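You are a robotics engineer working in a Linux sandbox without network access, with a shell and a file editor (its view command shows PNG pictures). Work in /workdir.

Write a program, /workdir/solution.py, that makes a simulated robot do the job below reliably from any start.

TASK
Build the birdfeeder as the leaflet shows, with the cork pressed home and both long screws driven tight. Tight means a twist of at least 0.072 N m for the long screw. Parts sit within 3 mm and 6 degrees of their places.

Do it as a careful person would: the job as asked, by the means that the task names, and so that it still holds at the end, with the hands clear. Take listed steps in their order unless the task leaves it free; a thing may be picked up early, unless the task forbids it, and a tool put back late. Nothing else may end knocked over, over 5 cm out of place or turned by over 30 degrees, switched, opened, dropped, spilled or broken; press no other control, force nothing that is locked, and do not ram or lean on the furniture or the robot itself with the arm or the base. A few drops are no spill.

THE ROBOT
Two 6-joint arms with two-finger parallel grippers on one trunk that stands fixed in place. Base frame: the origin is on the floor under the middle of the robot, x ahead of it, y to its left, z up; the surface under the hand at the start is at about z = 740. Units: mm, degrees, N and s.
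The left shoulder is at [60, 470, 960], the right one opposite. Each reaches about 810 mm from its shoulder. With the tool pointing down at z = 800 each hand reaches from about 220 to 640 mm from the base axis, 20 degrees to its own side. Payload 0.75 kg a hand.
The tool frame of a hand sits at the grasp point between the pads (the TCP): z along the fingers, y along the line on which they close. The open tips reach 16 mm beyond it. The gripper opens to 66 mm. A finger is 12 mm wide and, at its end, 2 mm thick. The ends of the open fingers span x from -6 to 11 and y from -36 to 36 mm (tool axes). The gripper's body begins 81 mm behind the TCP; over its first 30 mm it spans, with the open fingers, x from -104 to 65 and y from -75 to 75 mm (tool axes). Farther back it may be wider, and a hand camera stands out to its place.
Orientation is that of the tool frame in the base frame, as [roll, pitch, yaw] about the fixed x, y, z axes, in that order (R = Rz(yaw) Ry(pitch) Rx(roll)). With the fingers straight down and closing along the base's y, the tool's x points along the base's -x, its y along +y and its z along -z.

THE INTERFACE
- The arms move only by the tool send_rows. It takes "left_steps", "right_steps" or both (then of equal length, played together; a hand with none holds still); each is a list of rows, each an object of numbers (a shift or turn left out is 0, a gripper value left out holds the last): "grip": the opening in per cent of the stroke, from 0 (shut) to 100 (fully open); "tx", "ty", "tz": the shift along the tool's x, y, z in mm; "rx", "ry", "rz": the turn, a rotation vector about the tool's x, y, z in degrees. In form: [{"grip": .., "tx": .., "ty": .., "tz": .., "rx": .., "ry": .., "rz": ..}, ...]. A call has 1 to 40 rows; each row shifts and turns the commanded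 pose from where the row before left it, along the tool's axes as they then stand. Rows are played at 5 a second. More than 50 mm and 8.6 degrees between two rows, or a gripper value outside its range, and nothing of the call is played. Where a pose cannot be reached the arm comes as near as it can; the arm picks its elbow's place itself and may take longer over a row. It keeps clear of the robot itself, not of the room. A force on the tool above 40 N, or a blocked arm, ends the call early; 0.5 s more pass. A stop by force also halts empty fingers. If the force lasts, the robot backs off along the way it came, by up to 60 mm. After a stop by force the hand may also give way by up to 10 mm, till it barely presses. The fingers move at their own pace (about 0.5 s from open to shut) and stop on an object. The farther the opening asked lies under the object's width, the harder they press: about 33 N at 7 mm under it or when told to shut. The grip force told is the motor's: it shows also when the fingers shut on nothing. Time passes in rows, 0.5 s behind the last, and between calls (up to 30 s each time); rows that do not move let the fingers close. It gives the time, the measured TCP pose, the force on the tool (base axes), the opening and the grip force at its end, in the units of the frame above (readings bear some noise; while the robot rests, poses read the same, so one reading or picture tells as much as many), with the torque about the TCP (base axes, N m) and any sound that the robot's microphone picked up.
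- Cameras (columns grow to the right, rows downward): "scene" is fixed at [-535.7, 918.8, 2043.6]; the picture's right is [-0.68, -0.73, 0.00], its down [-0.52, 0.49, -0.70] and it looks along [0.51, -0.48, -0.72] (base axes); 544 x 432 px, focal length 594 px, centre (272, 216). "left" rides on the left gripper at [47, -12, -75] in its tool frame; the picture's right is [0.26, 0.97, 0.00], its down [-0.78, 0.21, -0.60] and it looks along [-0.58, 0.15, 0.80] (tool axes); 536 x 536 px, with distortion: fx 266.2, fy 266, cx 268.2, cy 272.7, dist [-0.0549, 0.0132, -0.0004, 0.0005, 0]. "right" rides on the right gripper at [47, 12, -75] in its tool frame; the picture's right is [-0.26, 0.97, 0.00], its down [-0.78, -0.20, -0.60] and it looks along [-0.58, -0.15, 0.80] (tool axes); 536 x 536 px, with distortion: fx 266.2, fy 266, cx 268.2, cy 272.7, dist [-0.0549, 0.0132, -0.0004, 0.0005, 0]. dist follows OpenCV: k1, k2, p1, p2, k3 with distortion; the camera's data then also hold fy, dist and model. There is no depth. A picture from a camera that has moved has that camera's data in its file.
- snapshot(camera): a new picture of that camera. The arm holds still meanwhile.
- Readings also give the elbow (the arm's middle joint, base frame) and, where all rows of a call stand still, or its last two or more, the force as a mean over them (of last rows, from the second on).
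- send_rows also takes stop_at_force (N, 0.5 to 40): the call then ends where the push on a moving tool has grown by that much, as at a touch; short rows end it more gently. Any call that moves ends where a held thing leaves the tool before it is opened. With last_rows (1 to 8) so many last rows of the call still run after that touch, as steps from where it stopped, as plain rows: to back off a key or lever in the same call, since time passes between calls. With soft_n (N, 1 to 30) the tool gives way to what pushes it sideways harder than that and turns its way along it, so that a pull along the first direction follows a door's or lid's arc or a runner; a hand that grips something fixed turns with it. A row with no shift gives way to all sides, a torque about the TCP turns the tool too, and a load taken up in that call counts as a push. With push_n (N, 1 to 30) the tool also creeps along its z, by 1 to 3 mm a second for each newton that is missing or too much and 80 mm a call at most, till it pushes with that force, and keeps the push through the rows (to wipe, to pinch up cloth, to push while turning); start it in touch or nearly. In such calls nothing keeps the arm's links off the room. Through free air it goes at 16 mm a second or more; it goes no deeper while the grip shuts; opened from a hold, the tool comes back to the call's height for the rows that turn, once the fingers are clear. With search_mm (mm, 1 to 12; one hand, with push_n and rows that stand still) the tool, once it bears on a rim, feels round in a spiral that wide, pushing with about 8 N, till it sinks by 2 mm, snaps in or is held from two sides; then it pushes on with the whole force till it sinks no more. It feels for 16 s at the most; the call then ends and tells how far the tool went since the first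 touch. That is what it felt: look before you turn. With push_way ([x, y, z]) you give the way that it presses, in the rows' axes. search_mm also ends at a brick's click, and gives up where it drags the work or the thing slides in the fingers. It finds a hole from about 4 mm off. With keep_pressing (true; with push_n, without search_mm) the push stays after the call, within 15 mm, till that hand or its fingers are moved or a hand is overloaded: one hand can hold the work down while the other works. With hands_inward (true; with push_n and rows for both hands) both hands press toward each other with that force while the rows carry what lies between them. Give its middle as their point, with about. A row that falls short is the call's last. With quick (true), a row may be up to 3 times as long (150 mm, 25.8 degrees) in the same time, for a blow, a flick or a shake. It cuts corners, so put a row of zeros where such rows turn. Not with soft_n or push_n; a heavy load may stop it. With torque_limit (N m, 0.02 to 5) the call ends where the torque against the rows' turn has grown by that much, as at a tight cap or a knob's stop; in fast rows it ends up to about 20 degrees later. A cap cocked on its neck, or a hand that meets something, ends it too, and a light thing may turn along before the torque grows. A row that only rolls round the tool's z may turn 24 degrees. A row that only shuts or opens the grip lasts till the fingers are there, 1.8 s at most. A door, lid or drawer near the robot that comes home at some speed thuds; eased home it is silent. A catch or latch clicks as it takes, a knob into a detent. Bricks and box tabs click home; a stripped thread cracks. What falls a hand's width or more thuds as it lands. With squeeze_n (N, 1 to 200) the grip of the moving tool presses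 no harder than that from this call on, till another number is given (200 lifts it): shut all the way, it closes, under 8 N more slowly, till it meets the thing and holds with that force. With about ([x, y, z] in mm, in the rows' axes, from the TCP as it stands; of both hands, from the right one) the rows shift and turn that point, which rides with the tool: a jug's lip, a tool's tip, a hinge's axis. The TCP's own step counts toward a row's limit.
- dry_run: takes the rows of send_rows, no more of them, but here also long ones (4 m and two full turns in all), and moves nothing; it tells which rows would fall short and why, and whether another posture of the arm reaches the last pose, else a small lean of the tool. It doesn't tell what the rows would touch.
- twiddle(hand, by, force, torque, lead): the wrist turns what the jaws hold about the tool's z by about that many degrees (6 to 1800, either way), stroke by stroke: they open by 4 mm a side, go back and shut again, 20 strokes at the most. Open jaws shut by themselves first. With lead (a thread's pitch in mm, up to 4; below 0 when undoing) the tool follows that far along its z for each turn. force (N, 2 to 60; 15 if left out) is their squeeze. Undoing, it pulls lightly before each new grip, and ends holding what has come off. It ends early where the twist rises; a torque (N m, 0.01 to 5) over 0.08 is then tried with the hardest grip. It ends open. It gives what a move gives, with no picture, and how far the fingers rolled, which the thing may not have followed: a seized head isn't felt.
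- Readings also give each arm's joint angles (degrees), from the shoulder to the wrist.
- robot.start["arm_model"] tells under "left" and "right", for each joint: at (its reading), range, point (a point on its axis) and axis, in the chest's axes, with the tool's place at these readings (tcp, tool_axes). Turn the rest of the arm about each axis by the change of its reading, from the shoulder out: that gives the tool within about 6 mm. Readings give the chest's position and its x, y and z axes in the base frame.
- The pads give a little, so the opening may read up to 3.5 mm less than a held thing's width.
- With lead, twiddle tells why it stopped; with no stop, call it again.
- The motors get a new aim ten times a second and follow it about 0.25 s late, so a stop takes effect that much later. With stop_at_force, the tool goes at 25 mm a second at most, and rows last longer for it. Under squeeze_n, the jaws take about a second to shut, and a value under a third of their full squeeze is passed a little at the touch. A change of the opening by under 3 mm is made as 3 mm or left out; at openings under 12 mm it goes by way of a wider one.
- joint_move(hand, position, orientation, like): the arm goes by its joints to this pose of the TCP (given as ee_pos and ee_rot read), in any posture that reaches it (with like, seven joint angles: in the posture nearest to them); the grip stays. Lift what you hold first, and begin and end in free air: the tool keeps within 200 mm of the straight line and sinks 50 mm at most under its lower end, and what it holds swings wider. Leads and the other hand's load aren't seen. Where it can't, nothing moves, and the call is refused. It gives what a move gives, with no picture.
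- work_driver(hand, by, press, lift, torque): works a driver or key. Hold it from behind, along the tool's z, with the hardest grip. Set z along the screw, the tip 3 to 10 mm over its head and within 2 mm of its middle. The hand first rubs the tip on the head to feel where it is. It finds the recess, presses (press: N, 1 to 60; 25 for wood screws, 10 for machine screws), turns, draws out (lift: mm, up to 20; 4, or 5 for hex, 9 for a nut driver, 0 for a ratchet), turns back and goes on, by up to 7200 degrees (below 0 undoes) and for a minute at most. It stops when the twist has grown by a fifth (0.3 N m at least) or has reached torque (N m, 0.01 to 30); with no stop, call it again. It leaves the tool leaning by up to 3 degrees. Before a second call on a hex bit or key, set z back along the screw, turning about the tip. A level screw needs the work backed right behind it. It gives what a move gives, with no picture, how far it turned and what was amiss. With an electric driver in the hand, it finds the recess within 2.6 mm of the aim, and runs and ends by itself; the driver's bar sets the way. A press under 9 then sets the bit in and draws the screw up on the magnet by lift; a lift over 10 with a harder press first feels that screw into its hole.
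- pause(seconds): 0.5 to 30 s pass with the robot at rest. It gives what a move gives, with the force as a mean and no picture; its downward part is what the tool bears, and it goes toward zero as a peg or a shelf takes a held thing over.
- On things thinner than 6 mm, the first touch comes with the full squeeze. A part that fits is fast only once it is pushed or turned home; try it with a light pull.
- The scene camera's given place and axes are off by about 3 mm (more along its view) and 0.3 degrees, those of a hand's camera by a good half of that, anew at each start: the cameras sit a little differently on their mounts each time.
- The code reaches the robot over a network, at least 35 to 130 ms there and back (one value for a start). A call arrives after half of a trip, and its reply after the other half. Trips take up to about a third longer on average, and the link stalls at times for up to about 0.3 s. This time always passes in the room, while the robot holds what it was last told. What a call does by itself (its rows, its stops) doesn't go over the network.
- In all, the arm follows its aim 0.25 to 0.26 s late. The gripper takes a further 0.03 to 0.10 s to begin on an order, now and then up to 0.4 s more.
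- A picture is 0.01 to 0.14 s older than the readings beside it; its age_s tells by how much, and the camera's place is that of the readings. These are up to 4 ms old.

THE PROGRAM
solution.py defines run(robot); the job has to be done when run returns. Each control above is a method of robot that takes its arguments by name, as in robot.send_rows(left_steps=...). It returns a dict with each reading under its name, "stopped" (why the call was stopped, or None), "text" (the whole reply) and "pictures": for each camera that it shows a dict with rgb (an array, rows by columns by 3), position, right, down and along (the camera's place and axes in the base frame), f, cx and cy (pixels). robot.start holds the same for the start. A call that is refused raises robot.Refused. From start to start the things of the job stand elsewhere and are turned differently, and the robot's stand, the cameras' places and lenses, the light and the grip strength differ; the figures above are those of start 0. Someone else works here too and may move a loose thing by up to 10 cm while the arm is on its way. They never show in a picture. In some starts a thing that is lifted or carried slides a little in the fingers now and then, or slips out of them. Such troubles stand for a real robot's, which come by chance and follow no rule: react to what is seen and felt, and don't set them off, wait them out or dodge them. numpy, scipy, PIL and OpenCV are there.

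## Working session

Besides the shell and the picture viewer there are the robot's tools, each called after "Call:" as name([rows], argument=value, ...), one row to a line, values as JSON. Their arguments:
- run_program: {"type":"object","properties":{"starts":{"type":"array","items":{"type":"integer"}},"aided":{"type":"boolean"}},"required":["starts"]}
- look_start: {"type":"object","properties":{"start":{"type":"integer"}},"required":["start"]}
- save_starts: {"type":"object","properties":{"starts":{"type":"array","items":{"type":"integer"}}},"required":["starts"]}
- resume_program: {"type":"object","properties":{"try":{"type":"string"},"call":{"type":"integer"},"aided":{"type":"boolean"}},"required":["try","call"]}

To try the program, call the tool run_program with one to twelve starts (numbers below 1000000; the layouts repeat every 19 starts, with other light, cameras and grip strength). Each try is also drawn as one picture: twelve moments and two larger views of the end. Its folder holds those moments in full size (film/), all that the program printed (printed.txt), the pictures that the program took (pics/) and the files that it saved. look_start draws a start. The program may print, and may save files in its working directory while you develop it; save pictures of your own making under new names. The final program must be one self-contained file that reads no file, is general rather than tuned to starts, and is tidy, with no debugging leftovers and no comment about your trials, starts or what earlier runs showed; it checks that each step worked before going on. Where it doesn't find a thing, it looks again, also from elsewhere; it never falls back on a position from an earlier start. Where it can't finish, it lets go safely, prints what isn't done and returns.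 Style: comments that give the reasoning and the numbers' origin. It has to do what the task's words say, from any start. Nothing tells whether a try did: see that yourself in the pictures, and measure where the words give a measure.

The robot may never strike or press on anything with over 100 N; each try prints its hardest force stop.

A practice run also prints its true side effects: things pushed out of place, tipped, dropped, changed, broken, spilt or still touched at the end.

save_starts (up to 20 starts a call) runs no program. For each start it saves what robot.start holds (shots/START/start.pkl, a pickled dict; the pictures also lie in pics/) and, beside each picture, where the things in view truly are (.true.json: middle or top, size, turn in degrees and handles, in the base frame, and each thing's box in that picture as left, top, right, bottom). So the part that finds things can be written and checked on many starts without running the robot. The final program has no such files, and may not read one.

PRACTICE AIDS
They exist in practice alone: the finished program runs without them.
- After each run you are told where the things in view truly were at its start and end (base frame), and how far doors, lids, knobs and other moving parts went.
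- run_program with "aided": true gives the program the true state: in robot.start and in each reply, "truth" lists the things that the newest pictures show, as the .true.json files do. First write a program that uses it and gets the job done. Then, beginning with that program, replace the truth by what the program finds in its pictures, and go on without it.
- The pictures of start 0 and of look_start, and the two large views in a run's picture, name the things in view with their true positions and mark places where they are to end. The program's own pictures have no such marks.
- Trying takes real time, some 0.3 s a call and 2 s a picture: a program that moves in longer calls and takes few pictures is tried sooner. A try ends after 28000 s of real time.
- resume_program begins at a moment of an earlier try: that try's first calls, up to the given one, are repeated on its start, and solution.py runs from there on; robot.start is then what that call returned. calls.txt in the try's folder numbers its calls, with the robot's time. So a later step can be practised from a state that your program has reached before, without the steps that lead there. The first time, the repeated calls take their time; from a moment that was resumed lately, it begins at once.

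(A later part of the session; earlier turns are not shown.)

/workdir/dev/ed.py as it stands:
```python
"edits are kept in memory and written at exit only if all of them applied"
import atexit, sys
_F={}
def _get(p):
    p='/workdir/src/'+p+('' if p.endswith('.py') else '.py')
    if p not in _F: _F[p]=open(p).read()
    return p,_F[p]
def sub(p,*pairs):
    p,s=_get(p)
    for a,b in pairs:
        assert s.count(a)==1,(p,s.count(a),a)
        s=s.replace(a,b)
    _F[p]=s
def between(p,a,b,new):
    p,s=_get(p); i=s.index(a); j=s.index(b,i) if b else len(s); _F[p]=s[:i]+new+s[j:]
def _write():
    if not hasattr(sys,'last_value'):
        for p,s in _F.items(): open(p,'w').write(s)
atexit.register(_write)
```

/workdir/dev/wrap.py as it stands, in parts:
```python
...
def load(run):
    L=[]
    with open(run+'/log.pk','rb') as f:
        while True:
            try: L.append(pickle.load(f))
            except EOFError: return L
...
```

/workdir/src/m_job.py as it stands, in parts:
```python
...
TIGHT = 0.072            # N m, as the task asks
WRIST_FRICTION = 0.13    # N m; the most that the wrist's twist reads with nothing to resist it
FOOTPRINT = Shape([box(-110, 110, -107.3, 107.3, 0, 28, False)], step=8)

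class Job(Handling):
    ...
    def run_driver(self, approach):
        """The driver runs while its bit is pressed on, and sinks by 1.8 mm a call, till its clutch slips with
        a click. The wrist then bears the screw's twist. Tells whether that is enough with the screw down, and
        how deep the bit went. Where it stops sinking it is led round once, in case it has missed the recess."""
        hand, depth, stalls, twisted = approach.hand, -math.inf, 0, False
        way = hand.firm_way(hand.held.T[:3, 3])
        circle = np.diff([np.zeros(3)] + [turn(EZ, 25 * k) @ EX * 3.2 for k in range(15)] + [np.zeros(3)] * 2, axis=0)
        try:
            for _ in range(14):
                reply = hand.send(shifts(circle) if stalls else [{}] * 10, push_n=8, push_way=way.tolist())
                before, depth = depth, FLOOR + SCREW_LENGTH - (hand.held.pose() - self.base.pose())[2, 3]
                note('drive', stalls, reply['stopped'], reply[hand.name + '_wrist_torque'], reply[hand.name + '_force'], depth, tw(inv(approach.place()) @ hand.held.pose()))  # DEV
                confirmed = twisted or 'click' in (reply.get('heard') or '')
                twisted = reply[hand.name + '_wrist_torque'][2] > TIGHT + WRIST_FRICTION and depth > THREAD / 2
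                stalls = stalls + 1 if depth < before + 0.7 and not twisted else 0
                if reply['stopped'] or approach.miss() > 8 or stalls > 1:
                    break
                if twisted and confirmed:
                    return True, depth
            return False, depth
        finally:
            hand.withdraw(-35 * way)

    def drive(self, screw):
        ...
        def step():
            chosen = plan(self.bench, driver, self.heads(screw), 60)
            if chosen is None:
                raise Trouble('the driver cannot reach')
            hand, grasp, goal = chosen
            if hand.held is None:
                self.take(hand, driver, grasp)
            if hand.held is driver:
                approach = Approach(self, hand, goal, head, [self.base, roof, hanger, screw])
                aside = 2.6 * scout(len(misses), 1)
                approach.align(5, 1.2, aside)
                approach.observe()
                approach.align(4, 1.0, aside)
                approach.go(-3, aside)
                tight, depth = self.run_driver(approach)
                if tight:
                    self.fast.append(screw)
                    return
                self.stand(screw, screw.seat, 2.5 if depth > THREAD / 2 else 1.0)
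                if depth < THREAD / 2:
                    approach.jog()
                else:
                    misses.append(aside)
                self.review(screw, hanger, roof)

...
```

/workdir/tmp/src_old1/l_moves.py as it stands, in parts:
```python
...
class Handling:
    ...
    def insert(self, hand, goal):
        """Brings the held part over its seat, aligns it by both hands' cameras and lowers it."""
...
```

```bash
cd /workdir; grep -n "THREAD\|FLOOR" src/c_parts.py src/k_plan.py; cat > tmp/q.py <<'E'
import sys,glob,numpy as np
sys.path.insert(0,'/workdir/dev')
import wrap as W
L=W.load('runs/059_start199')
for n in list(range(500,507))+list(range(516,522))+list(range(532,539))+list(range(550,555))+list(range(568,573))+list(range(583,591)):
    name,k,r=L[n]
    print(n,[(t['name'][-5:],t['centre'],t.get('yaw'),t.get('tilt')) for t in r.get('truth',[]) if t['name'] in('long screw','electric cross screwdriver shaft')], r.get('heard'))
E
python tmp/q.py; grep -h "drive 0" runs/05[569]*/notes.txt | wc -l
```

```text
src/c_parts.py:9:FLOOR = 16.0                     # the tray's floor
src/c_parts.py:12:RIDGE = FLOOR + GABLE_HEIGHT + 18.2   # the top of the roof's ridge board
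src/c_parts.py:16:THREAD = FLOOR + SCREW_LENGTH - SCREW_HEAD - RIDGE - FOOT   # a screw stands on the floor and is driven this far
src/c_parts.py:25:    prisms = [box(-110, 110, -75, 75, 0, FLOOR)]
src/c_parts.py:27:        prisms += [box(-110, 110, s * 67, s * 75, FLOOR, 28), box(s * 102, s * 110, -67, 67, FLOOR, 28),
src/c_parts.py:28:                   box(s * 59.5, s * 65.5, -56.5, 56.5, FLOOR, 25), box(s * 84.5, s * 90.5, -56.5, 56.5, FLOOR, 25),
src/c_parts.py:29:                   box(-59.5, 59.5, s * 20.8, s * 25.2, FLOOR, 21)]
src/c_parts.py:31:            prisms += [box(s * 65.5, s * 84.5, t * 50.5, t * 56.5, FLOOR, 25), box(s * 86, s * 110, t * 75, t * 107.3, 0, 10),
src/c_parts.py:34:    return Shape(prisms, [((s * GABLE_X, 0, FLOOR), EZ, 2.7, True) for s in SIGNS], skip=on_table)
src/c_parts.py:121:             'grey', 0.18, 0.013, symmetry=15, lift=68, entry=RIDGE + FOOT - FLOOR)
src/c_parts.py:136:    WEDGE: [flat(0, 0, FLOOR)],
src/c_parts.py:138:    GABLE: [flat(-GABLE_X, 0, FLOOR), flat(GABLE_X, 0, FLOOR, 180)],
src/c_parts.py:139:    PANE: [flat(0, 36.2, FLOOR + 22.5), flat(0, -36.2, FLOOR + 22.5, 180)],
src/c_parts.py:143:    SCREW: [flat(s * GABLE_X, 0, FLOOR) for s in SIGNS],
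500 [('screw', [345.0, -83.0, 822.0], -2.0, 1), ('screw', [341.0, -234.0, 820.0], 94.0, 0), ('shaft', [342.0, -233.0, 943.0], None, None)] None
501 [('screw', [345.0, -83.0, 822.0], -2.0, 1), ('screw', [341.0, -234.0, 820.0], 94.0, 0), ('shaft', [342.0, -233.0, 942.0], None, None)] None
502 [('screw', [345.0, -83.0, 822.0], -2.0, 1), ('screw', [341.0, -234.0, 820.0], 70.0, 0), ('shaft', [342.0, -233.0, 935.0], None, None)] None
503 [('screw', [345.0, -83.0, 822.0], -2.0, 1), ('screw', [341.0, -234.0, 819.0], 0.0, 0), ('shaft', [340.0, -234.0, 931.0], None, None)] None
504 [('screw', [345.0, -83.0, 822.0], -2.0, 1), ('screw', [341.0, -234.0, 817.0], 175.0, 0), ('shaft', [339.0, -235.0, 930.0], None, None)] None
505 [('screw', [345.0, -83.0, 822.0], -2.0, 1), ('screw', [341.0, -234.0, 815.0], 103.0, 0), ('shaft', [339.0, -235.0, 928.0], None, None)] None
506 [('screw', [345.0, -83.0, 822.0], -2.0, 1), ('screw', [341.0, -234.0, 815.0], -32.0, 0), ('shaft', [339.0, -235.0, 927.0], None, None)] click
516 [('screw', [345.0, -84.0, 822.0], -2.0, 1), ('screw', [339.0, -235.0, 815.0], -32.0, 0), ('shaft', [346.0, -83.0, 941.0], None, None)] None
517 [('screw', [345.0, -84.0, 822.0], -2.0, 1), ('screw', [339.0, -235.0, 815.0], -32.0, 0), ('shaft', [345.0, -85.0, 937.0], None, None)] None
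518 [('screw', [344.0, -83.0, 822.0], -20.0, 2), ('screw', [339.0, -235.0, 815.0], -32.0, 0), ('shaft', [345.0, -84.0, 934.0], None, None)] None
519 [('screw', [344.0, -83.0, 822.0], 178.0, 2), ('screw', [339.0, -235.0, 815.0], -32.0, 0), ('shaft', [345.0, -84.0, 934.0], None, None)] None
520 [('screw', [344.0, -83.0, 822.0], -46.0, 2), ('screw', [339.0, -235.0, 815.0], -32.0, 0), ('shaft', [344.0, -85.0, 934.0], None, None)] None
521 [('screw', [344.0, -84.0, 822.0], 13.0, 2), ('screw', [339.0, -235.0, 815.0], -32.0, 0), ('shaft', [348.0, -80.0, 949.0], None, None)] None
532 [('screw', [344.0, -84.0, 822.0], 13.0, 2), ('screw', [339.0, -235.0, 815.0], -32.0, 0), ('shaft', [345.0, -84.0, 939.0], None, None)] None
533 [('screw', [345.0, -83.0, 822.0], 13.0, 2), ('screw', [339.0, -235.0, 815.0], -32.0, 0), ('shaft', [346.0, -81.0, 937.0], None, None)] None
534 [('screw', [344.0, -84.0, 822.0], -72.0, 2), ('screw', [339.0, -235.0, 815.0], -32.0, 0), ('shaft', [346.0, -83.0, 935.0], None, None)] None
535 [('screw', [344.0, -84.0, 822.0], -67.0, 2), ('screw', [339.0, -235.0, 815.0], -32.0, 0), ('shaft', [345.0, -83.0, 934.0], None, None)] None
536 [('screw', [344.0, -84.0, 822.0], 51.0, 2), ('screw', [339.0, -235.0, 815.0], -32.0, 0), ('shaft', [345.0, -84.0, 934.0], None, None)] None
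537 [('screw', [344.0, -84.0, 822.0], -52.0, 2), ('screw', [339.0, -235.0, 815.0], -32.0, 0), ('shaft', [345.0, -84.0, 934.0], None, None)] None
538 [('screw', [344.0, -85.0, 822.0], 38.0, 2), ('screw', [339.0, -235.0, 815.0], -32.0, 0), ('shaft', [348.0, -79.0, 949.0], None, None)] None
550 [('screw', [344.0, -86.0, 822.0], 38.0, 1), ('screw', [339.0, -235.0, 815.0], -32.0, 0), ('shaft', [345.0, -86.0, 934.0], None, None)] None
551 [('screw', [344.0, -85.0, 822.0], -21.0, 2), ('screw', [339.0, -235.0, 815.0], -32.0, 0), ('shaft', [345.0, -86.0, 934.0], None, None)] None
552 [('screw', [344.0, -86.0, 822.0], -48.0, 2), ('screw', [339.0, -235.0, 815.0], -32.0, 0), ('shaft', [345.0, -87.0, 934.0], None, None)] None
553 [('screw', [344.0, -86.0, 822.0], -164.0, 2), ('screw', [339.0, -235.0, 815.0], -32.0, 0), ('shaft', [344.0, -88.0, 934.0], None, None)] None
554 [('screw', [343.0, -84.0, 822.0], -83.0, 1), ('screw', [339.0, -235.0, 815.0], -32.0, 0), ('shaft', [347.0, -82.0, 949.0], None, None)] None
568 [('screw', [343.0, -84.0, 822.0], -84.0, 1), ('screw', [339.0, -235.0, 815.0], -32.0, 0), ('shaft', [347.0, -81.0, 934.0], None, None)] None
569 [('screw', [343.0, -84.0, 822.0], -57.0, 2), ('screw', [338.0, -235.0, 815.0], -32.0, 0), ('shaft', [348.0, -85.0, 926.0], None, None)] None
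570 [('screw', [343.0, -84.0, 822.0], -96.0, 2), ('screw', [338.0, -235.0, 815.0], -32.0, 0), ('shaft', [347.0, -87.0, 926.0], None, None)] None
571 [('screw', [344.0, -84.0, 820.0], 92.0, 2), ('screw', [338.0, -235.0, 815.0], -32.0, 0), ('shaft', [342.0, -90.0, 926.0], None, None)] None
572 [('screw', [345.0, -83.0, 820.0], 160.0, 1), ('screw', [339.0, -234.0, 815.0], -32.0, 0), ('shaft', [348.0, -82.0, 946.0], None, None)] None
583 [('screw', [345.0, -83.0, 820.0], 160.0, 1), ('screw', [339.0, -234.0, 815.0], -32.0, 0), ('shaft', [341.0, -83.0, 940.0], None, None)] None
584 [('screw', [345.0, -83.0, 820.0], 160.0, 1), ('screw', [339.0, -234.0, 815.0], -32.0, 0), ('shaft', [342.0, -83.0, 935.0], None, None)] None
585 [('screw', [344.0, -84.0, 819.0], 73.0, 0), ('screw', [339.0, -234.0, 815.0], -32.0, 0), ('shaft', [344.0, -82.0, 933.0], None, None)] None
586 [('screw', [344.0, -84.0, 817.0], 139.0, 0), ('screw', [339.0, -234.0, 815.0], -32.0, 0), ('shaft', [341.0, -84.0, 932.0], None, None)] None
587 [('screw', [344.0, -84.0, 816.0], 22.0, 0), ('screw', [339.0, -234.0, 815.0], -32.0, 0), ('shaft', [343.0, -86.0, 929.0], None, None)] None
588 [('screw', [344.0, -84.0, 815.0], 102.0, 0), ('screw', [339.0, -234.0, 815.0], -32.0, 0), ('shaft', [343.0, -86.0, 927.0], None, None)] None
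589 [('screw', [344.0, -84.0, 815.0], 12.0, 0), ('screw', [339.0, -234.0, 815.0], -32.0, 0), ('shaft', [341.0, -86.0, 927.0], None, None)] click
590 [('screw', [342.0, -85.0, 815.0], 12.0, 0), ('screw', [336.0, -235.0, 815.0], -32.0, 0), ('shaft', [344.0, -81.0, 944.0], None, None)] None
310
```

```bash
cd /workdir; cat > tmp/q2.py <<'E'
import glob,re
for f in sorted(glob.glob('runs/0[45]*/notes.txt')):
    seq=[];out=[]
    for l in open(f):
        m=re.search(r'drive (\d) (\S+) \[(.*?)\] \[.*?\] (\S+)',l)
        if m: seq.append((m[1],float(m[4]),float(m[3].split(',')[2])))
        elif seq and 'heard' not in l:
            out.append(seq); seq=[]
    bad=[s for s in out if any(a=='1' for a,_,_ in s)]
    if bad: print(f[5:18],' | '.join(' '.join('%.1f%s'%(d,'*' if a=='1' else '')+('T' if t>0.2 else '') for a,d,t in s) for s in out))
E
python tmp/q2.py
```

```text
040_start84/n 2.0 2.0 4.7* 6.3* 8.0* 9.6* 9.7*T | 4.2 5.7 7.2 9.0T
041_start108/ 2.8 5.9 8.5 9.0T | 10.6 10.8 11.1* | 5.2 6.9 8.5 9.8T
041_start112/ 8.2 9.9 11.5 12.0T | 1.2 1.2 1.2* 1.5 1.4 1.5 | 3.3 5.5 6.9 7.8T
041_start117/ 5.4 7.1 9.6 9.7T | 2.0 2.0 5.1* 6.9* 9.1* 9.2*T
042_start118/ 2.4 2.3 2.4* 2.3 2.3 2.3 | 5.4 7.3 9.2T | -0.5 2.4 2.3 2.4* 5.8 8.3 9.2T
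043_start130/ 10.7 10.7 10.7* 10.7 10.8 10.8 | 6.3 8.2 9.9 9.8T 9.8T | 2.4 2.4 2.5* 2.4 2.5 2.5 | 1.3 2.4 2.4 2.3* 2.3 2.3 2.3 | 2.3 2.3 2.3* 2.3 2.4 2.3 | 2.3 2.2 2.5* 2.5 2.4 2.5 | 4.4 5.9 7.5 9.3 9.4T
043_start134/ 5.4 7.1 9.1 9.4T | 1.8 1.8 1.8* 1.7 2.0 2.0 | 1.7 1.8 2.0* 2.1 2.1 2.1 | 5.0 6.4 8.1 9.0T
043_start137/ 2.0 2.2 2.1* 2.2 2.3 2.3 | 4.9 6.9 9.1 9.4T | 5.2 6.7 8.8 9.2T
043_start138/ 1.8 1.8T 2.0* 2.1 1.8 1.9 | -0.9 -1.2 7.6* 9.6* | 4.9 8.5 8.8 9.7* 9.7* 9.9 9.9 10.0 | 5.5 5.4 8.2*T | 2.5 5.3 7.0 8.7T
052_start130/ 2.2 2.2 2.2* | 5.2 6.9 8.3 9.2T
053_start134/ 1.7 1.5 1.8* | 4.7 6.3 8.1 8.6T
054_start145/ 10.7 10.6 10.9* | 6.0 8.3 10.2T | 4.8 6.4 8.0 9.2T
055_start154/ 2.7 2.7 2.7* | 3.8 7.1 8.8 9.7T | 5.4 6.7 8.5 9.1T
055_start160/ 2.5 2.5 2.2* | 5.0 6.6 8.3 9.5T | 4.9 6.3 8.0 9.3T
055_start161/ 6.4 8.1 10.0T 10.2T | 10.8 10.6 10.5* | 10.5 10.7 10.4* | 10.4 10.8 10.6* | 10.8 | 10.8 10.8 10.8* | 10.6 10.6 10.8* | 10.7 10.6 10.5* | 9.4 10.5 10.6 10.7* | 10.8 10.7 10.8* | 10.7 10.6 10.8*
055_start162/ 8.3 9.9 9.9 10.3* | 3.9 7.1 8.9T | 4.2 6.1 8.1 9.1T
056_start174/ 1.7 1.7 1.6* | 5.0 7.2 8.6T 8.7T | 4.4 5.7 7.4 9.1 9.3T
059_start176/ 6.2 8.1 9.8T 10.0T | 3.0 3.1 3.0* | 6.3 8.0 9.8 10.1T
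059_start183/ 2.3 2.3 5.7* 7.8 9.5 9.7T | 4.6 6.4 8.1 9.5T 9.5T
059_start186/ 2.4 2.3 2.6* | 5.7 7.7 9.5T 9.7T | 5.4 7.1 8.9 9.0T
059_start199/ 7.7 9.6 11.3 12.2T | 4.3 4.3 4.3* | 3.5 4.3 4.3 4.3* | 4.2 4.3 4.1* | 12.1 11.9 12.2* | 4.9 6.5 9.1 11.4 11.7T
```

```bash
cd /workdir; cat src/c_parts.py; python - <<'E'
import re
s=open('/workdir/src/c_parts.py').read()
ns={}
for l in s.split('\n')[:20]:
    try: exec(l,ns)
    except Exception as e: pass
print(ns['THREAD'])
E
```

```text
# ----------------------------------------------------------------------------
# The kit. Sizes are in mm, measured in close pictures of the parts. A thing's frame lies in the
# middle of its underside as it stands, with x along the feeder's ridge (a perch's: on its axis).
# ----------------------------------------------------------------------------
TABLE = 740.0
SIGNS = (-1, 1)
FLOOR = 16.0                     # the tray's floor
GABLE_X = 75.0                   # gables and screws stand this far from the middle
GABLE_HEIGHT = 100.0
RIDGE = FLOOR + GABLE_HEIGHT + 18.2   # the top of the roof's ridge board
SLOT = 28.2                      # the perch rack's slots lie this far from its middle
FOOT = 2.2                       # the hanger's foot
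SCREW_LENGTH, SCREW_HEAD = 132.0, 4.0
THREAD = FLOOR + SCREW_LENGTH - SCREW_HEAD - RIDGE - FOOT   # a screw stands on the floor and is driven this far


def on_table(x, y, z):
    """Edges on the table are lost in their own shadow."""
    return z < 0.5


def base_shape():
    prisms = [box(-110, 110, -75, 75, 0, FLOOR)]
    for s in SIGNS:
        prisms += [box(-110, 110, s * 67, s * 75, FLOOR, 28), box(s * 102, s * 110, -67, 67, FLOOR, 28),
                   box(s * 59.5, s * 65.5, -56.5, 56.5, FLOOR, 25), box(s * 84.5, s * 90.5, -56.5, 56.5, FLOOR, 25),
                   box(-59.5, 59.5, s * 20.8, s * 25.2, FLOOR, 21)]
        for t in SIGNS:
            prisms += [box(s * 65.5, s * 84.5, t * 50.5, t * 56.5, FLOOR, 25), box(s * 86, s * 110, t * 75, t * 107.3, 0, 10),
                       box(s * 86, s * 110, t * 80.7, t * 87.5, 10, 20), box(s * 86, s * 110, t * 100.5, t * 107.3, 10, 20),
                       box(s * 103, s * 110, t * 87.5, t * 100.5, 10, 20)]
    return Shape(prisms, [((s * GABLE_X, 0, FLOOR), EZ, 2.7, True) for s in SIGNS], skip=on_table)


def gable_shape():
    """The grooves, 4.4 wide and 6 deep, are in the +x face."""
    def outline(*ys):
        return [(ys[-1], 0), (ys[0], 0)] + [(y, min(100, 100 - 0.462 * (abs(y) - 22))) for y in ys]

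    prisms = [Prism(outline(-50, -22, 22, 50), 0, -9, 3), Prism(outline(-34, -22, 22, 34), 0, 3, 9)]
    for s in SIGNS:
        prisms += [Prism(outline(s * 38.4, s * 50), 0, 3, 9), box(3, 9, s * 34, s * 38.4, 0, 22.5)]
    return Shape(prisms, [((0, 0, 100), EZ, 3.35, True)], step=2.5)


def roof_shape():
    prisms = [box(-110, 110, -22, 22, 24.2, 42)]
    prisms += [Prism([(s * 22, 24.2), (s * 73.9, 0), (s * 74, 6.7), (s * 22, 31.1)], 0, -110, 110) for s in SIGNS]
    return Shape(prisms, [((x, 0, 42), EZ, r, True) for x, r in ((-GABLE_X, 3.7), (0, 13.5), (GABLE_X, 3.7))])


def hanger_shape():
    prisms, rings = [box(-60.4, 60.4, -11.9, 11.9, 35.6, 37.6), drum(12.5, 1, -2.4, 2.4, (49.7, 0))], []
    for s in SIGNS:
        prisms += [box(s * 60.4, s * 62.4, -11.9, 11.9, 0, 37.6), box(s * 62.4, s * 88, -11.9, 11.9, 0, FOOT)]
        rings += [((s * GABLE_X, 0, FOOT), EZ, 3.5, True), ((0, s * 2.4, 49.7), s * EY, 12.5, False),
                  ((0, s * 2.4, 49.7), s * EY, 7.9, True)]
    return Shape(prisms, rings, step=2)


def driver_shape():
    """From the bit's tip up: shaft, nose with the way bar, rounded body with a black pad on each x face."""
    c, r = 14.8, 6.2
    prisms = [Prism([(20.7, c), (c, 20.7), (-c, 20.7), (-20.7, c), (-20.7, -c), (-c, -20.7), (c, -20.7), (20.7, -c)],
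                    2, 113, 219.5, False),
              drum(14, 2, 90, 113), drum(3, 2, 0, 90), box(-4.5, 4.5, -24, 24, 91, 102, False)]
    rods, lines = [((0, 0, 96), (0, 0, 112), 14.1, 14.1), ((0, 0, 20), (0, 0, 84), 3.1, 3.1)], []
    for s, t in itertools.product(SIGNS, SIGNS):
        z = 166.2 + t * (53.8 - r)
        rods += [((s * c, t * c, 112.4 + r), (s * c, t * c, 220 - r), r, r, (s, t, 0)),
                 ((s * c, -c, z), (s * c, c, z), r, r, (s, 0, t)), ((-c, s * c, z), (c, s * c, z), r, r, (0, s, t))]
        lines += [((s * 21, t * 13.6, 126.2), (s * 21, t * 13.6, 190.5), s * EX, s * EX),
                  ((s * 21, -13.6, 158.3 + t * 32.2), (s * 21, 13.6, 158.3 + t * 32.2), s * EX, s * EX)]
    return Shape(prisms, (), rods, lines, step=2.5)


def pane_rack_shape():
    rails = [box(-84.8, 84.8, s * 30 + t * 2.4, s * 30 + t * 10, 7.6, 27.8) for s in SIGNS for t in SIGNS]
    return Shape([box(-84.8, 84.8, -49.7, 49.7, 0, 7.6)] + rails, skip=on_table)


def perch_rack_shape():
    prisms = [box(-62.3, 62.3, -5.8, 5.8, 0, 4.8)]
    for s in SIGNS:
        prisms += [box(s * 62.3, s * 78, -45, 45, 0, 9.7)]
        prisms += [box(s * 62.3, s * 78, c + t * 7.2, c + t * 11.6, 9.7, 15.7) for c in (-SLOT, SLOT) for t in SIGNS]
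    return Shape(prisms, skip=on_table)


class Kind:
    """colour: its class in View.colours. least: the support below which a fit is taken for chance, some 0.7
    of what a right one has. mass: kg, from its volume. symmetry: the turn about z that leaves it the same.
    lift: how far it must rise to come clear of a rack. entry: how deep it goes into its seat.
    rests: the poses in which it is found on the table."""

    def __init__(self, name, shape, colour, least, mass=0.0, symmetry=180, lift=25, entry=0, rests=(np.eye(4),)):
        self.name, self.shape, self.colour, self.least, self.mass = name, shape, colour, least, mass
        self.symmetry, self.lift, self.entry, self.rests = symmetry, lift, entry, rests


BASE = Kind('base', base_shape(), 'wood', 0.45, 0.35)
WEDGE = Kind('wedge', Shape([Prism([(-20, 0), (20, 0), (20, 12.7), (0, 31.8), (-20, 12.7)], 0, -59, 59)], step=2),
             'wood', 0.2, 0.05, entry=9)
PERCH = Kind('perch', Shape([drum(6, 0, -102, 102)], [((s * 102, 0, 0), s * EX, 6, False) for s in SIGNS],
                            [((-102, 0, 0), (102, 0, 0), 6, 6)], step=2),
             'pale', 0.28, 0.015, entry=10, rests=(pose((0, 0, 6)), pose((0, 0, 15.7))))
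GABLE = Kind('gable', gable_shape(), 'wood', 0.3, 0.09, symmetry=360, entry=9)
PANE = Kind('pane', Shape([box(-71.4, 71.4, -1.5, 1.5, 0, 68)], step=2.5,
                          skip=lambda x, y, z: (np.abs(x) > 68) & (np.abs(z - 34) > 31)),
            'grey', 0.22, 0.035, lift=32, entry=72)
ROOF = Kind('roof', roof_shape(), 'green', 0.4, 0.2, entry=6)
CORK = Kind('cork', Shape([drum(17, 2, 12, 23.3), drum(11.3, 2, 0, 12)],
                          [((0, 0, 23.2), EZ, 16.9, False), ((0, 0, 12.3), -EZ, 16.9, False)],
                          [((0, 0, 13), (0, 0, 22), 17, 17)], step=1.5), 'pale', 0.28, 0.005, symmetry=15, entry=12)
HANGER = Kind('hanger', hanger_shape(), 'grey', 0.25, 0.1)
SCREW = Kind('screw', Shape([drum(2, 2, 0, 128), drum(4.5, 2, 128, 132)],
                            [((0, 0, 131.8), EZ, 4.4, False), ((0, 0, 128), -EZ, 4.4, False), ((0, 0, 0.5), -EZ, 2.1, False)],
                            [((0, 0, 2), (0, 0, 127), 2.35, 2.35), ((0, 0, 128), (0, 0, 132), 4.5, 4.5)], step=2),
             'grey', 0.18, 0.013, symmetry=15, lift=68, entry=RIDGE + FOOT - FLOOR)
DRIVER = Kind('driver', driver_shape(), 'red', 0.18, 0.3, lift=78, rests=(pose((0, 0, 6)),))
PANE_RACK = Kind('pane rack', pane_rack_shape(), 'pale', 0.33)
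PERCH_RACK = Kind('perch rack', perch_rack_shape(), 'pale', 0.3)
SCREW_BLOCK = Kind('screw block', Shape([box(-46, 46, -20.3, 20.3, 0, 62)], skip=on_table), 'pale', 0.3)
DRIVER_BLOCK = Kind('driver block', Shape([box(-96, 96, -32, 32, 0, 70)],
                                          [((s * 41.5, 0, 70), EZ, 4, True) for s in SIGNS], skip=on_table), 'pale', 0.3)
HAND_DRIVER = Kind('hand driver', Shape([drum(18, 2, 90, 197), drum(3, 2, 70, 90)]), 'pale', 1.0)
LEAFLET = Kind('leaflet', Shape([Prism([(-96, 0), (96, 0), (57, 265)], 0, -210, 210, False)], step=6,
                                lines=[((s * 211, -93, 5), (s * 211, 55, 261), (0, -0.87, 0.5), s * EX) for s in SIGNS]
                                + [((-211, -93.5, 4.5), (211, -93.5, 4.5), (0, -0.87, 0.5), (0, -0.87, 0.5))]),
               'grey', 0.3, symmetry=360)

# Where the leaflet puts each part, in the base's frame.
SEATS = {
    WEDGE: [flat(0, 0, FLOOR)],
    PERCH: [flat(0, s * 94, 16) for s in SIGNS],
    GABLE: [flat(-GABLE_X, 0, FLOOR), flat(GABLE_X, 0, FLOOR, 180)],
    PANE: [flat(0, 36.2, FLOOR + 22.5), flat(0, -36.2, FLOOR + 22.5, 180)],
    ROOF: [flat(0, 0, RIDGE - 42)],
    CORK: [flat(0, 0, RIDGE - 12)],
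    HANGER: [flat(0, 0, RIDGE)],
    SCREW: [flat(s * GABLE_X, 0, FLOOR) for s in SIGNS],
}
7.600000000000011
```

```bash
cd /workdir; cat > tmp/e.py <<'E'
exec(open('dev/ed.py').read())
sub('m_job.py',
("WRIST_FRICTION = 0.13    # N m; the most that the wrist's twist reads with nothing to resist it\n",
 "WRIST_FRICTION = 0.13    # N m; the most that the wrist's twist reads with nothing to resist it\n"
 "SUNK = 2.3 + THREAD / 2  # the bit sits 2.3 mm deep in a head; deeper than this, it has gone down with the screw or beside it\n"),
("TIGHT + WRIST_FRICTION and depth > THREAD / 2","TIGHT + WRIST_FRICTION and depth > SUNK"),
("2.5 if depth > THREAD / 2 else 1.0","2.5 if depth > SUNK else 1.0"),
("                if depth < THREAD / 2:\n","                if depth < SUNK:\n"))
E
python tmp/e.py; grep -n "SUNK" src/m_job.py; cat src/a_geom.py src/b_shape.py
```

```text
11:SUNK = 2.3 + THREAD / 2  # the bit sits 2.3 mm deep in a head; deeper than this, it has gone down with the screw or beside it
375:                twisted = reply[hand.name + '_wrist_torque'][2] > TIGHT + WRIST_FRICTION and depth > SUNK
412:                self.stand(screw, screw.seat, 2.5 if depth > SUNK else 1.0)
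413:                if depth < SUNK:
"""Builds the birdfeeder in the leaflet's order: base, wedge, perches, gables, panes, roof, cork, hanger, screws.

The seats leave half a millimetre of play, while the arms' readings are off by millimetres and degrees. So
every part has a model of its edges, which is fitted to the hand cameras' pictures, and one filter learns
from these fits both where the things are and how the arms err. Each part is measured against its seat
while it is held, led in by touch, and looked at again after it has been let go. A step that fails is
repeated from however things then stand.
"""
import contextlib
import functools
import itertools
import math

import cv2
import numpy as np
from scipy.spatial import ConvexHull
from scipy.spatial.transform import Rotation

# ----------------------------------------------------------------------------
# Poses: 4 x 4 matrices in mm. A twist is (shift in mm, rotation vector in rad).
# ----------------------------------------------------------------------------
DEG = math.pi / 180
EX, EY, EZ = np.eye(3)


def turn(axis, degrees):
    return cv2.Rodrigues(np.asarray(axis, float) * degrees * DEG)[0]


def pose(at=(0, 0, 0), axes=None):
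    result = np.eye(4)
    result[:3, 3] = at
    if axes is not None:
        result[:3, :3] = axes
    return result


def flat(x, y, z, yaw=0.0):
    """An upright pose."""
    return pose((x, y, z), turn(EZ, yaw))


def inv(T):
    return pose(-T[:3, :3].T @ T[:3, 3], T[:3, :3].T)


def apply(T, points):
    return np.asarray(points, float) @ T[:3, :3].T + T[:3, 3]


def shifted(T, by):
    return pose(T[:3, 3] + by, T[:3, :3])


def from_twist(twist):
    twist = np.asarray(twist, float)
    return pose(twist[:3], cv2.Rodrigues(twist[3:].copy())[0])


def to_twist(T):
    R = T[:3, :3]
    axis = np.array([R[2, 1] - R[1, 2], R[0, 2] - R[2, 0], R[1, 0] - R[0, 1]]) / 2
    sin, cos = np.linalg.norm(axis), (np.trace(R) - 1) / 2
    if cos < -0.9:
        return np.r_[T[:3, 3], Rotation.from_matrix(R).as_rotvec()]
    return np.concatenate([T[:3, 3], axis * math.atan2(sin, cos) / max(sin, 1e-12)])


def skew(v):
    return np.array([[0, -v[2], v[1]], [v[2], 0, -v[0]], [-v[1], v[0], 0]])


def adjoint(T):
    """Carries a twist in T's own frame over to the frame that T is given in."""
    A = np.zeros((6, 6))
    A[:3, :3] = A[3:, 3:] = T[:3, :3]
    A[:3, 3:] = skew(T[:3, 3]) @ T[:3, :3]
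    return A


def unit(v):
    v = np.asarray(v, float)
    return v / np.maximum(np.linalg.norm(v, axis=-1, keepdims=True), 1e-9)


def wrap(degrees, period=360.0):
    return (degrees + period / 2) % period - period / 2


def heading(v):
    return math.degrees(math.atan2(v[1], v[0]))


def yaw_of(T):
    return heading(T[:3, 0])


def angle_between(a, b):
    return math.degrees(math.acos(np.clip(unit(a) @ unit(b), -1, 1)))


def spread(mm, degrees):
    """Six standard deviations of a twist."""
    return np.r_[np.broadcast_to(mm, 3), np.broadcast_to(degrees, 3) * DEG]


def scatter_about(frame, deviations):
    """The covariance of a twist that has these deviations at the frame's origin and along its axes."""
    A = adjoint(frame)
    return A @ np.diag(np.square(deviations)) @ A.T
# ----------------------------------------------------------------------------
# Shapes: convex prisms, whose creases a picture shows as edges.
# ----------------------------------------------------------------------------
class Prism:
    """A convex outline drawn out along an axis; the outline's coordinates are the two next axes."""

    def __init__(self, outline, axis, low, high, sharp=True):
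        outline = np.asarray(outline, float)
        n = len(outline)
        self.sharp = sharp
        self.corners = np.roll(np.vstack([np.c_[np.full(n, end), outline] for end in (low, high)]), axis, 1)
        side = np.roll(outline, -1, 0) - outline
        out = unit(np.c_[side[:, 1], -side[:, 0]])
        out *= np.sign(out[0] @ (outline[0] - outline.mean(0)))
        up = math.copysign(1, high - low)
        self.normals = np.roll(np.vstack([np.c_[np.zeros(n), out], [-up, 0, 0], [up, 0, 0]]), axis, 1)
        self.offsets = (self.normals @ self.corners.T).max(1)
        # Each crease: its two corners and its two faces.
        self.creases = [c for i in range(n) for c in (
            (i, (i + 1) % n, i, n), (n + i, n + (i + 1) % n, i, n + 1), (i, n + i, i, (i - 1) % n))]


class Hull:
    """The convex hull of some points; it hides and obstructs, but is never looked for."""
    sharp = False

    def __init__(self, points):
        self.corners = np.array(points, float)
        hull = ConvexHull(self.corners)
        planes = np.unique(hull.equations.round(4), axis=0)
        self.normals, self.offsets = planes[:, :3], -planes[:, 3]
        self.creases = {tuple(sorted(pair)) for face in hull.simplices for pair in itertools.combinations(face, 2)}


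def box(x0, x1, y0, y1, z0, z1, sharp=True):
    return Prism([(x0, y0), (x1, y0), (x1, y1), (x0, y1)], 2, z0, z1, sharp)


def drum(radius, axis, low, high, centre=(0, 0)):
    """A cylinder; its edges are given as rings and rods."""
    a = np.arange(12) * math.pi / 6
    return Prism(0.98 * radius * np.c_[np.cos(a), np.sin(a)] + centre, axis, low, high, sharp=False)


class Shape:
    """rings: (centre, normal of the face, radius, is a hole).
    rods: (end, end, radius, radius) and, for a rounded edge, the way that it faces.
    lines: (end, end, normal, normal) for edges that no prism has."""

    def __init__(self, prisms, rings=(), rods=(), lines=(), step=3.0, skip=None):
        self.prisms, self.rings, self.rods, self.step = prisms, rings, rods, step
        self.corners = np.vstack([p.corners for p in prisms])
        self.middle = (self.corners.min(0) + self.corners.max(0)) / 2
        self.half = np.ptp(self.corners, axis=0) / 2
        self.radius = np.linalg.norm(self.corners - self.middle, axis=1).max()
        wire = np.vstack([np.linspace(a, b, 2 + int(np.linalg.norm(b - a) / max(step, 5)))
                          for p in prisms for a, b in (p.corners[list(c[:2])] for c in p.creases)])
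        self.wire = wire[np.unique(np.rint(wire / 2), axis=0, return_index=True)[1]]
        most = max(len(p.offsets) for p in prisms)
        self.normals = np.array([np.resize(p.normals, (most, 3)) for p in prisms])
        self.offsets = np.array([np.resize(p.offsets, most) for p in prisms])
        self.lines = [(p.corners[a], p.corners[b], p.normals[f], p.normals[g])
                      for p in prisms if p.sharp for a, b, f, g in p.creases]
        own = len(self.lines)
        self.lines += [tuple(np.array(line, float)) for line in lines]
        rows = []
        for k, (a, b, n1, n2) in enumerate(self.lines):
            length = np.linalg.norm(b - a)
            count = max(1, round((length - 2) / step))
            for t in (1 + (np.arange(count) + 0.5) / count * (length - 2)) / length:
                rows.append(np.r_[a + t * (b - a), (b - a) / length, n1, n2, k, t])
        for k, (centre, normal, radius, hole) in enumerate(rings, len(self.lines)):
            u = unit(np.cross(normal, EX if abs(normal[0]) < 0.9 else EY))
            v = np.cross(normal, u)
            for t in np.linspace(0, 2 * math.pi, max(12, int(2 * math.pi * radius / step)), endpoint=False):
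                out = u * math.cos(t) + v * math.sin(t)
                rows.append(np.r_[centre + radius * out, np.cross(normal, out), normal, normal if hole else out, k, t])
        rows = np.array(rows).reshape(-1, 14)
        point, n1, n2 = rows[:, :3], rows[:, 6:9], rows[:, 9:12]
        # Where prisms abut there is no crease: the space just outside a face is then filled.
        buried = np.zeros(len(rows), bool)
        for a, b in ((n1, n2), (n2, n1)):
            buried |= self.distance(point + 0.3 * a - 0.3 * unit(b - a * (a * b).sum(1, keepdims=True))) < 0
        buried &= rows[:, 12] < own
        if skip:
            buried |= skip(*point.T)
        self.samples = rows[~buried]

    def distance(self, points):
        """How far the points lie outside the shape at least; below zero inside."""
        beyond = self.normals.reshape(-1, 3) @ points.T - self.offsets.reshape(-1, 1)
        return beyond.reshape(self.offsets.shape + (-1,)).max(1).min(0)

    def near(self, points, reach):
        return points[(np.abs(points - self.middle) < self.half + reach).all(1)]

    def hides(self, eye, points, margin=-0.15):
        """Which points the shape, grown by the margin, hides from the eye; all in the shape's frame."""
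        sight = points - eye
        closest = np.clip(sight @ (self.middle - eye) / (sight * sight).sum(1), 0, 1)
        hidden = np.linalg.norm(eye + closest[:, None] * sight - self.middle, axis=1) < self.radius + 1
        if hidden.any():
            room = (self.offsets + margin - self.normals @ eye).astype(np.float32)[..., None]
            rate = self.normals.astype(np.float32) @ sight[hidden].T.astype(np.float32)
            with np.errstate(divide='ignore', invalid='ignore'):
                t = room / rate
            enter = np.where(rate < 0, t, 0).max(1)
            leave = np.where(rate >= 0, t, 1).min(1)
            hidden[hidden] = (np.maximum(enter, 0) < np.minimum(leave, 1)).any(0)
        return hidden

    def edges(self, eye):
        """Edge samples facing the eye, as rows of point, tangent, two normals, line number, parameter."""
        rows = self.samples
        sight = unit(eye - rows[:, :3])
        facing = np.maximum((sight * rows[:, 6:9]).sum(1), (sight * rows[:, 9:12]).sum(1))
        found = [rows[facing > 0.05]]
        for k, (a, b, ra, rb, *faces) in enumerate(self.rods):
            a, b = np.array(a, float), np.array(b, float)
            count = max(2, round(np.linalg.norm(b - a) / self.step))
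            t = ((np.arange(count) + 0.5) / count)[:, None]
            axis, radius = unit(b - a), ra + t * (rb - ra)
            toward = eye - a - ((eye - a) @ axis) * axis
            # The outline is where the surface's normal stands square to the line of sight.
            cos = (ra + (rb - ra) * ((eye - a) @ axis) / np.linalg.norm(b - a)) / (np.linalg.norm(toward) + 1e-6)
            if abs(cos) < 0.9:
                for side in (-1, 1):
                    out = cos * unit(toward) + side * math.sqrt(1 - cos ** 2) * np.cross(axis, unit(toward))
                    if faces and out @ unit(faces[0]) < math.sqrt(0.5):
                        continue
                    fixed = np.r_[unit(b - a + (rb - ra) * out), out, out, -1 - 2 * k - (side > 0)]
                    found.append(np.c_[a + t * (b - a) + radius * out, np.tile(fixed, (count, 1)), t])
        return np.vstack(found)


def gap(a, Ta, b, Tb, enough=25.0):
    """The room between two shapes, up to enough. Two convex bodies meet with an edge in the other."""
    between = inv(Ta) @ Tb
    if np.linalg.norm(apply(between, b.middle) - a.middle) > a.radius + b.radius + enough:
        return enough
    for shape, other, T in ((a, b, between), (b, a, inv(between))):
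        points = shape.near(apply(T, other.wire), max(enough, 0))
        if len(points):
            enough = min(enough, shape.distance(points).min())
    return enough
```

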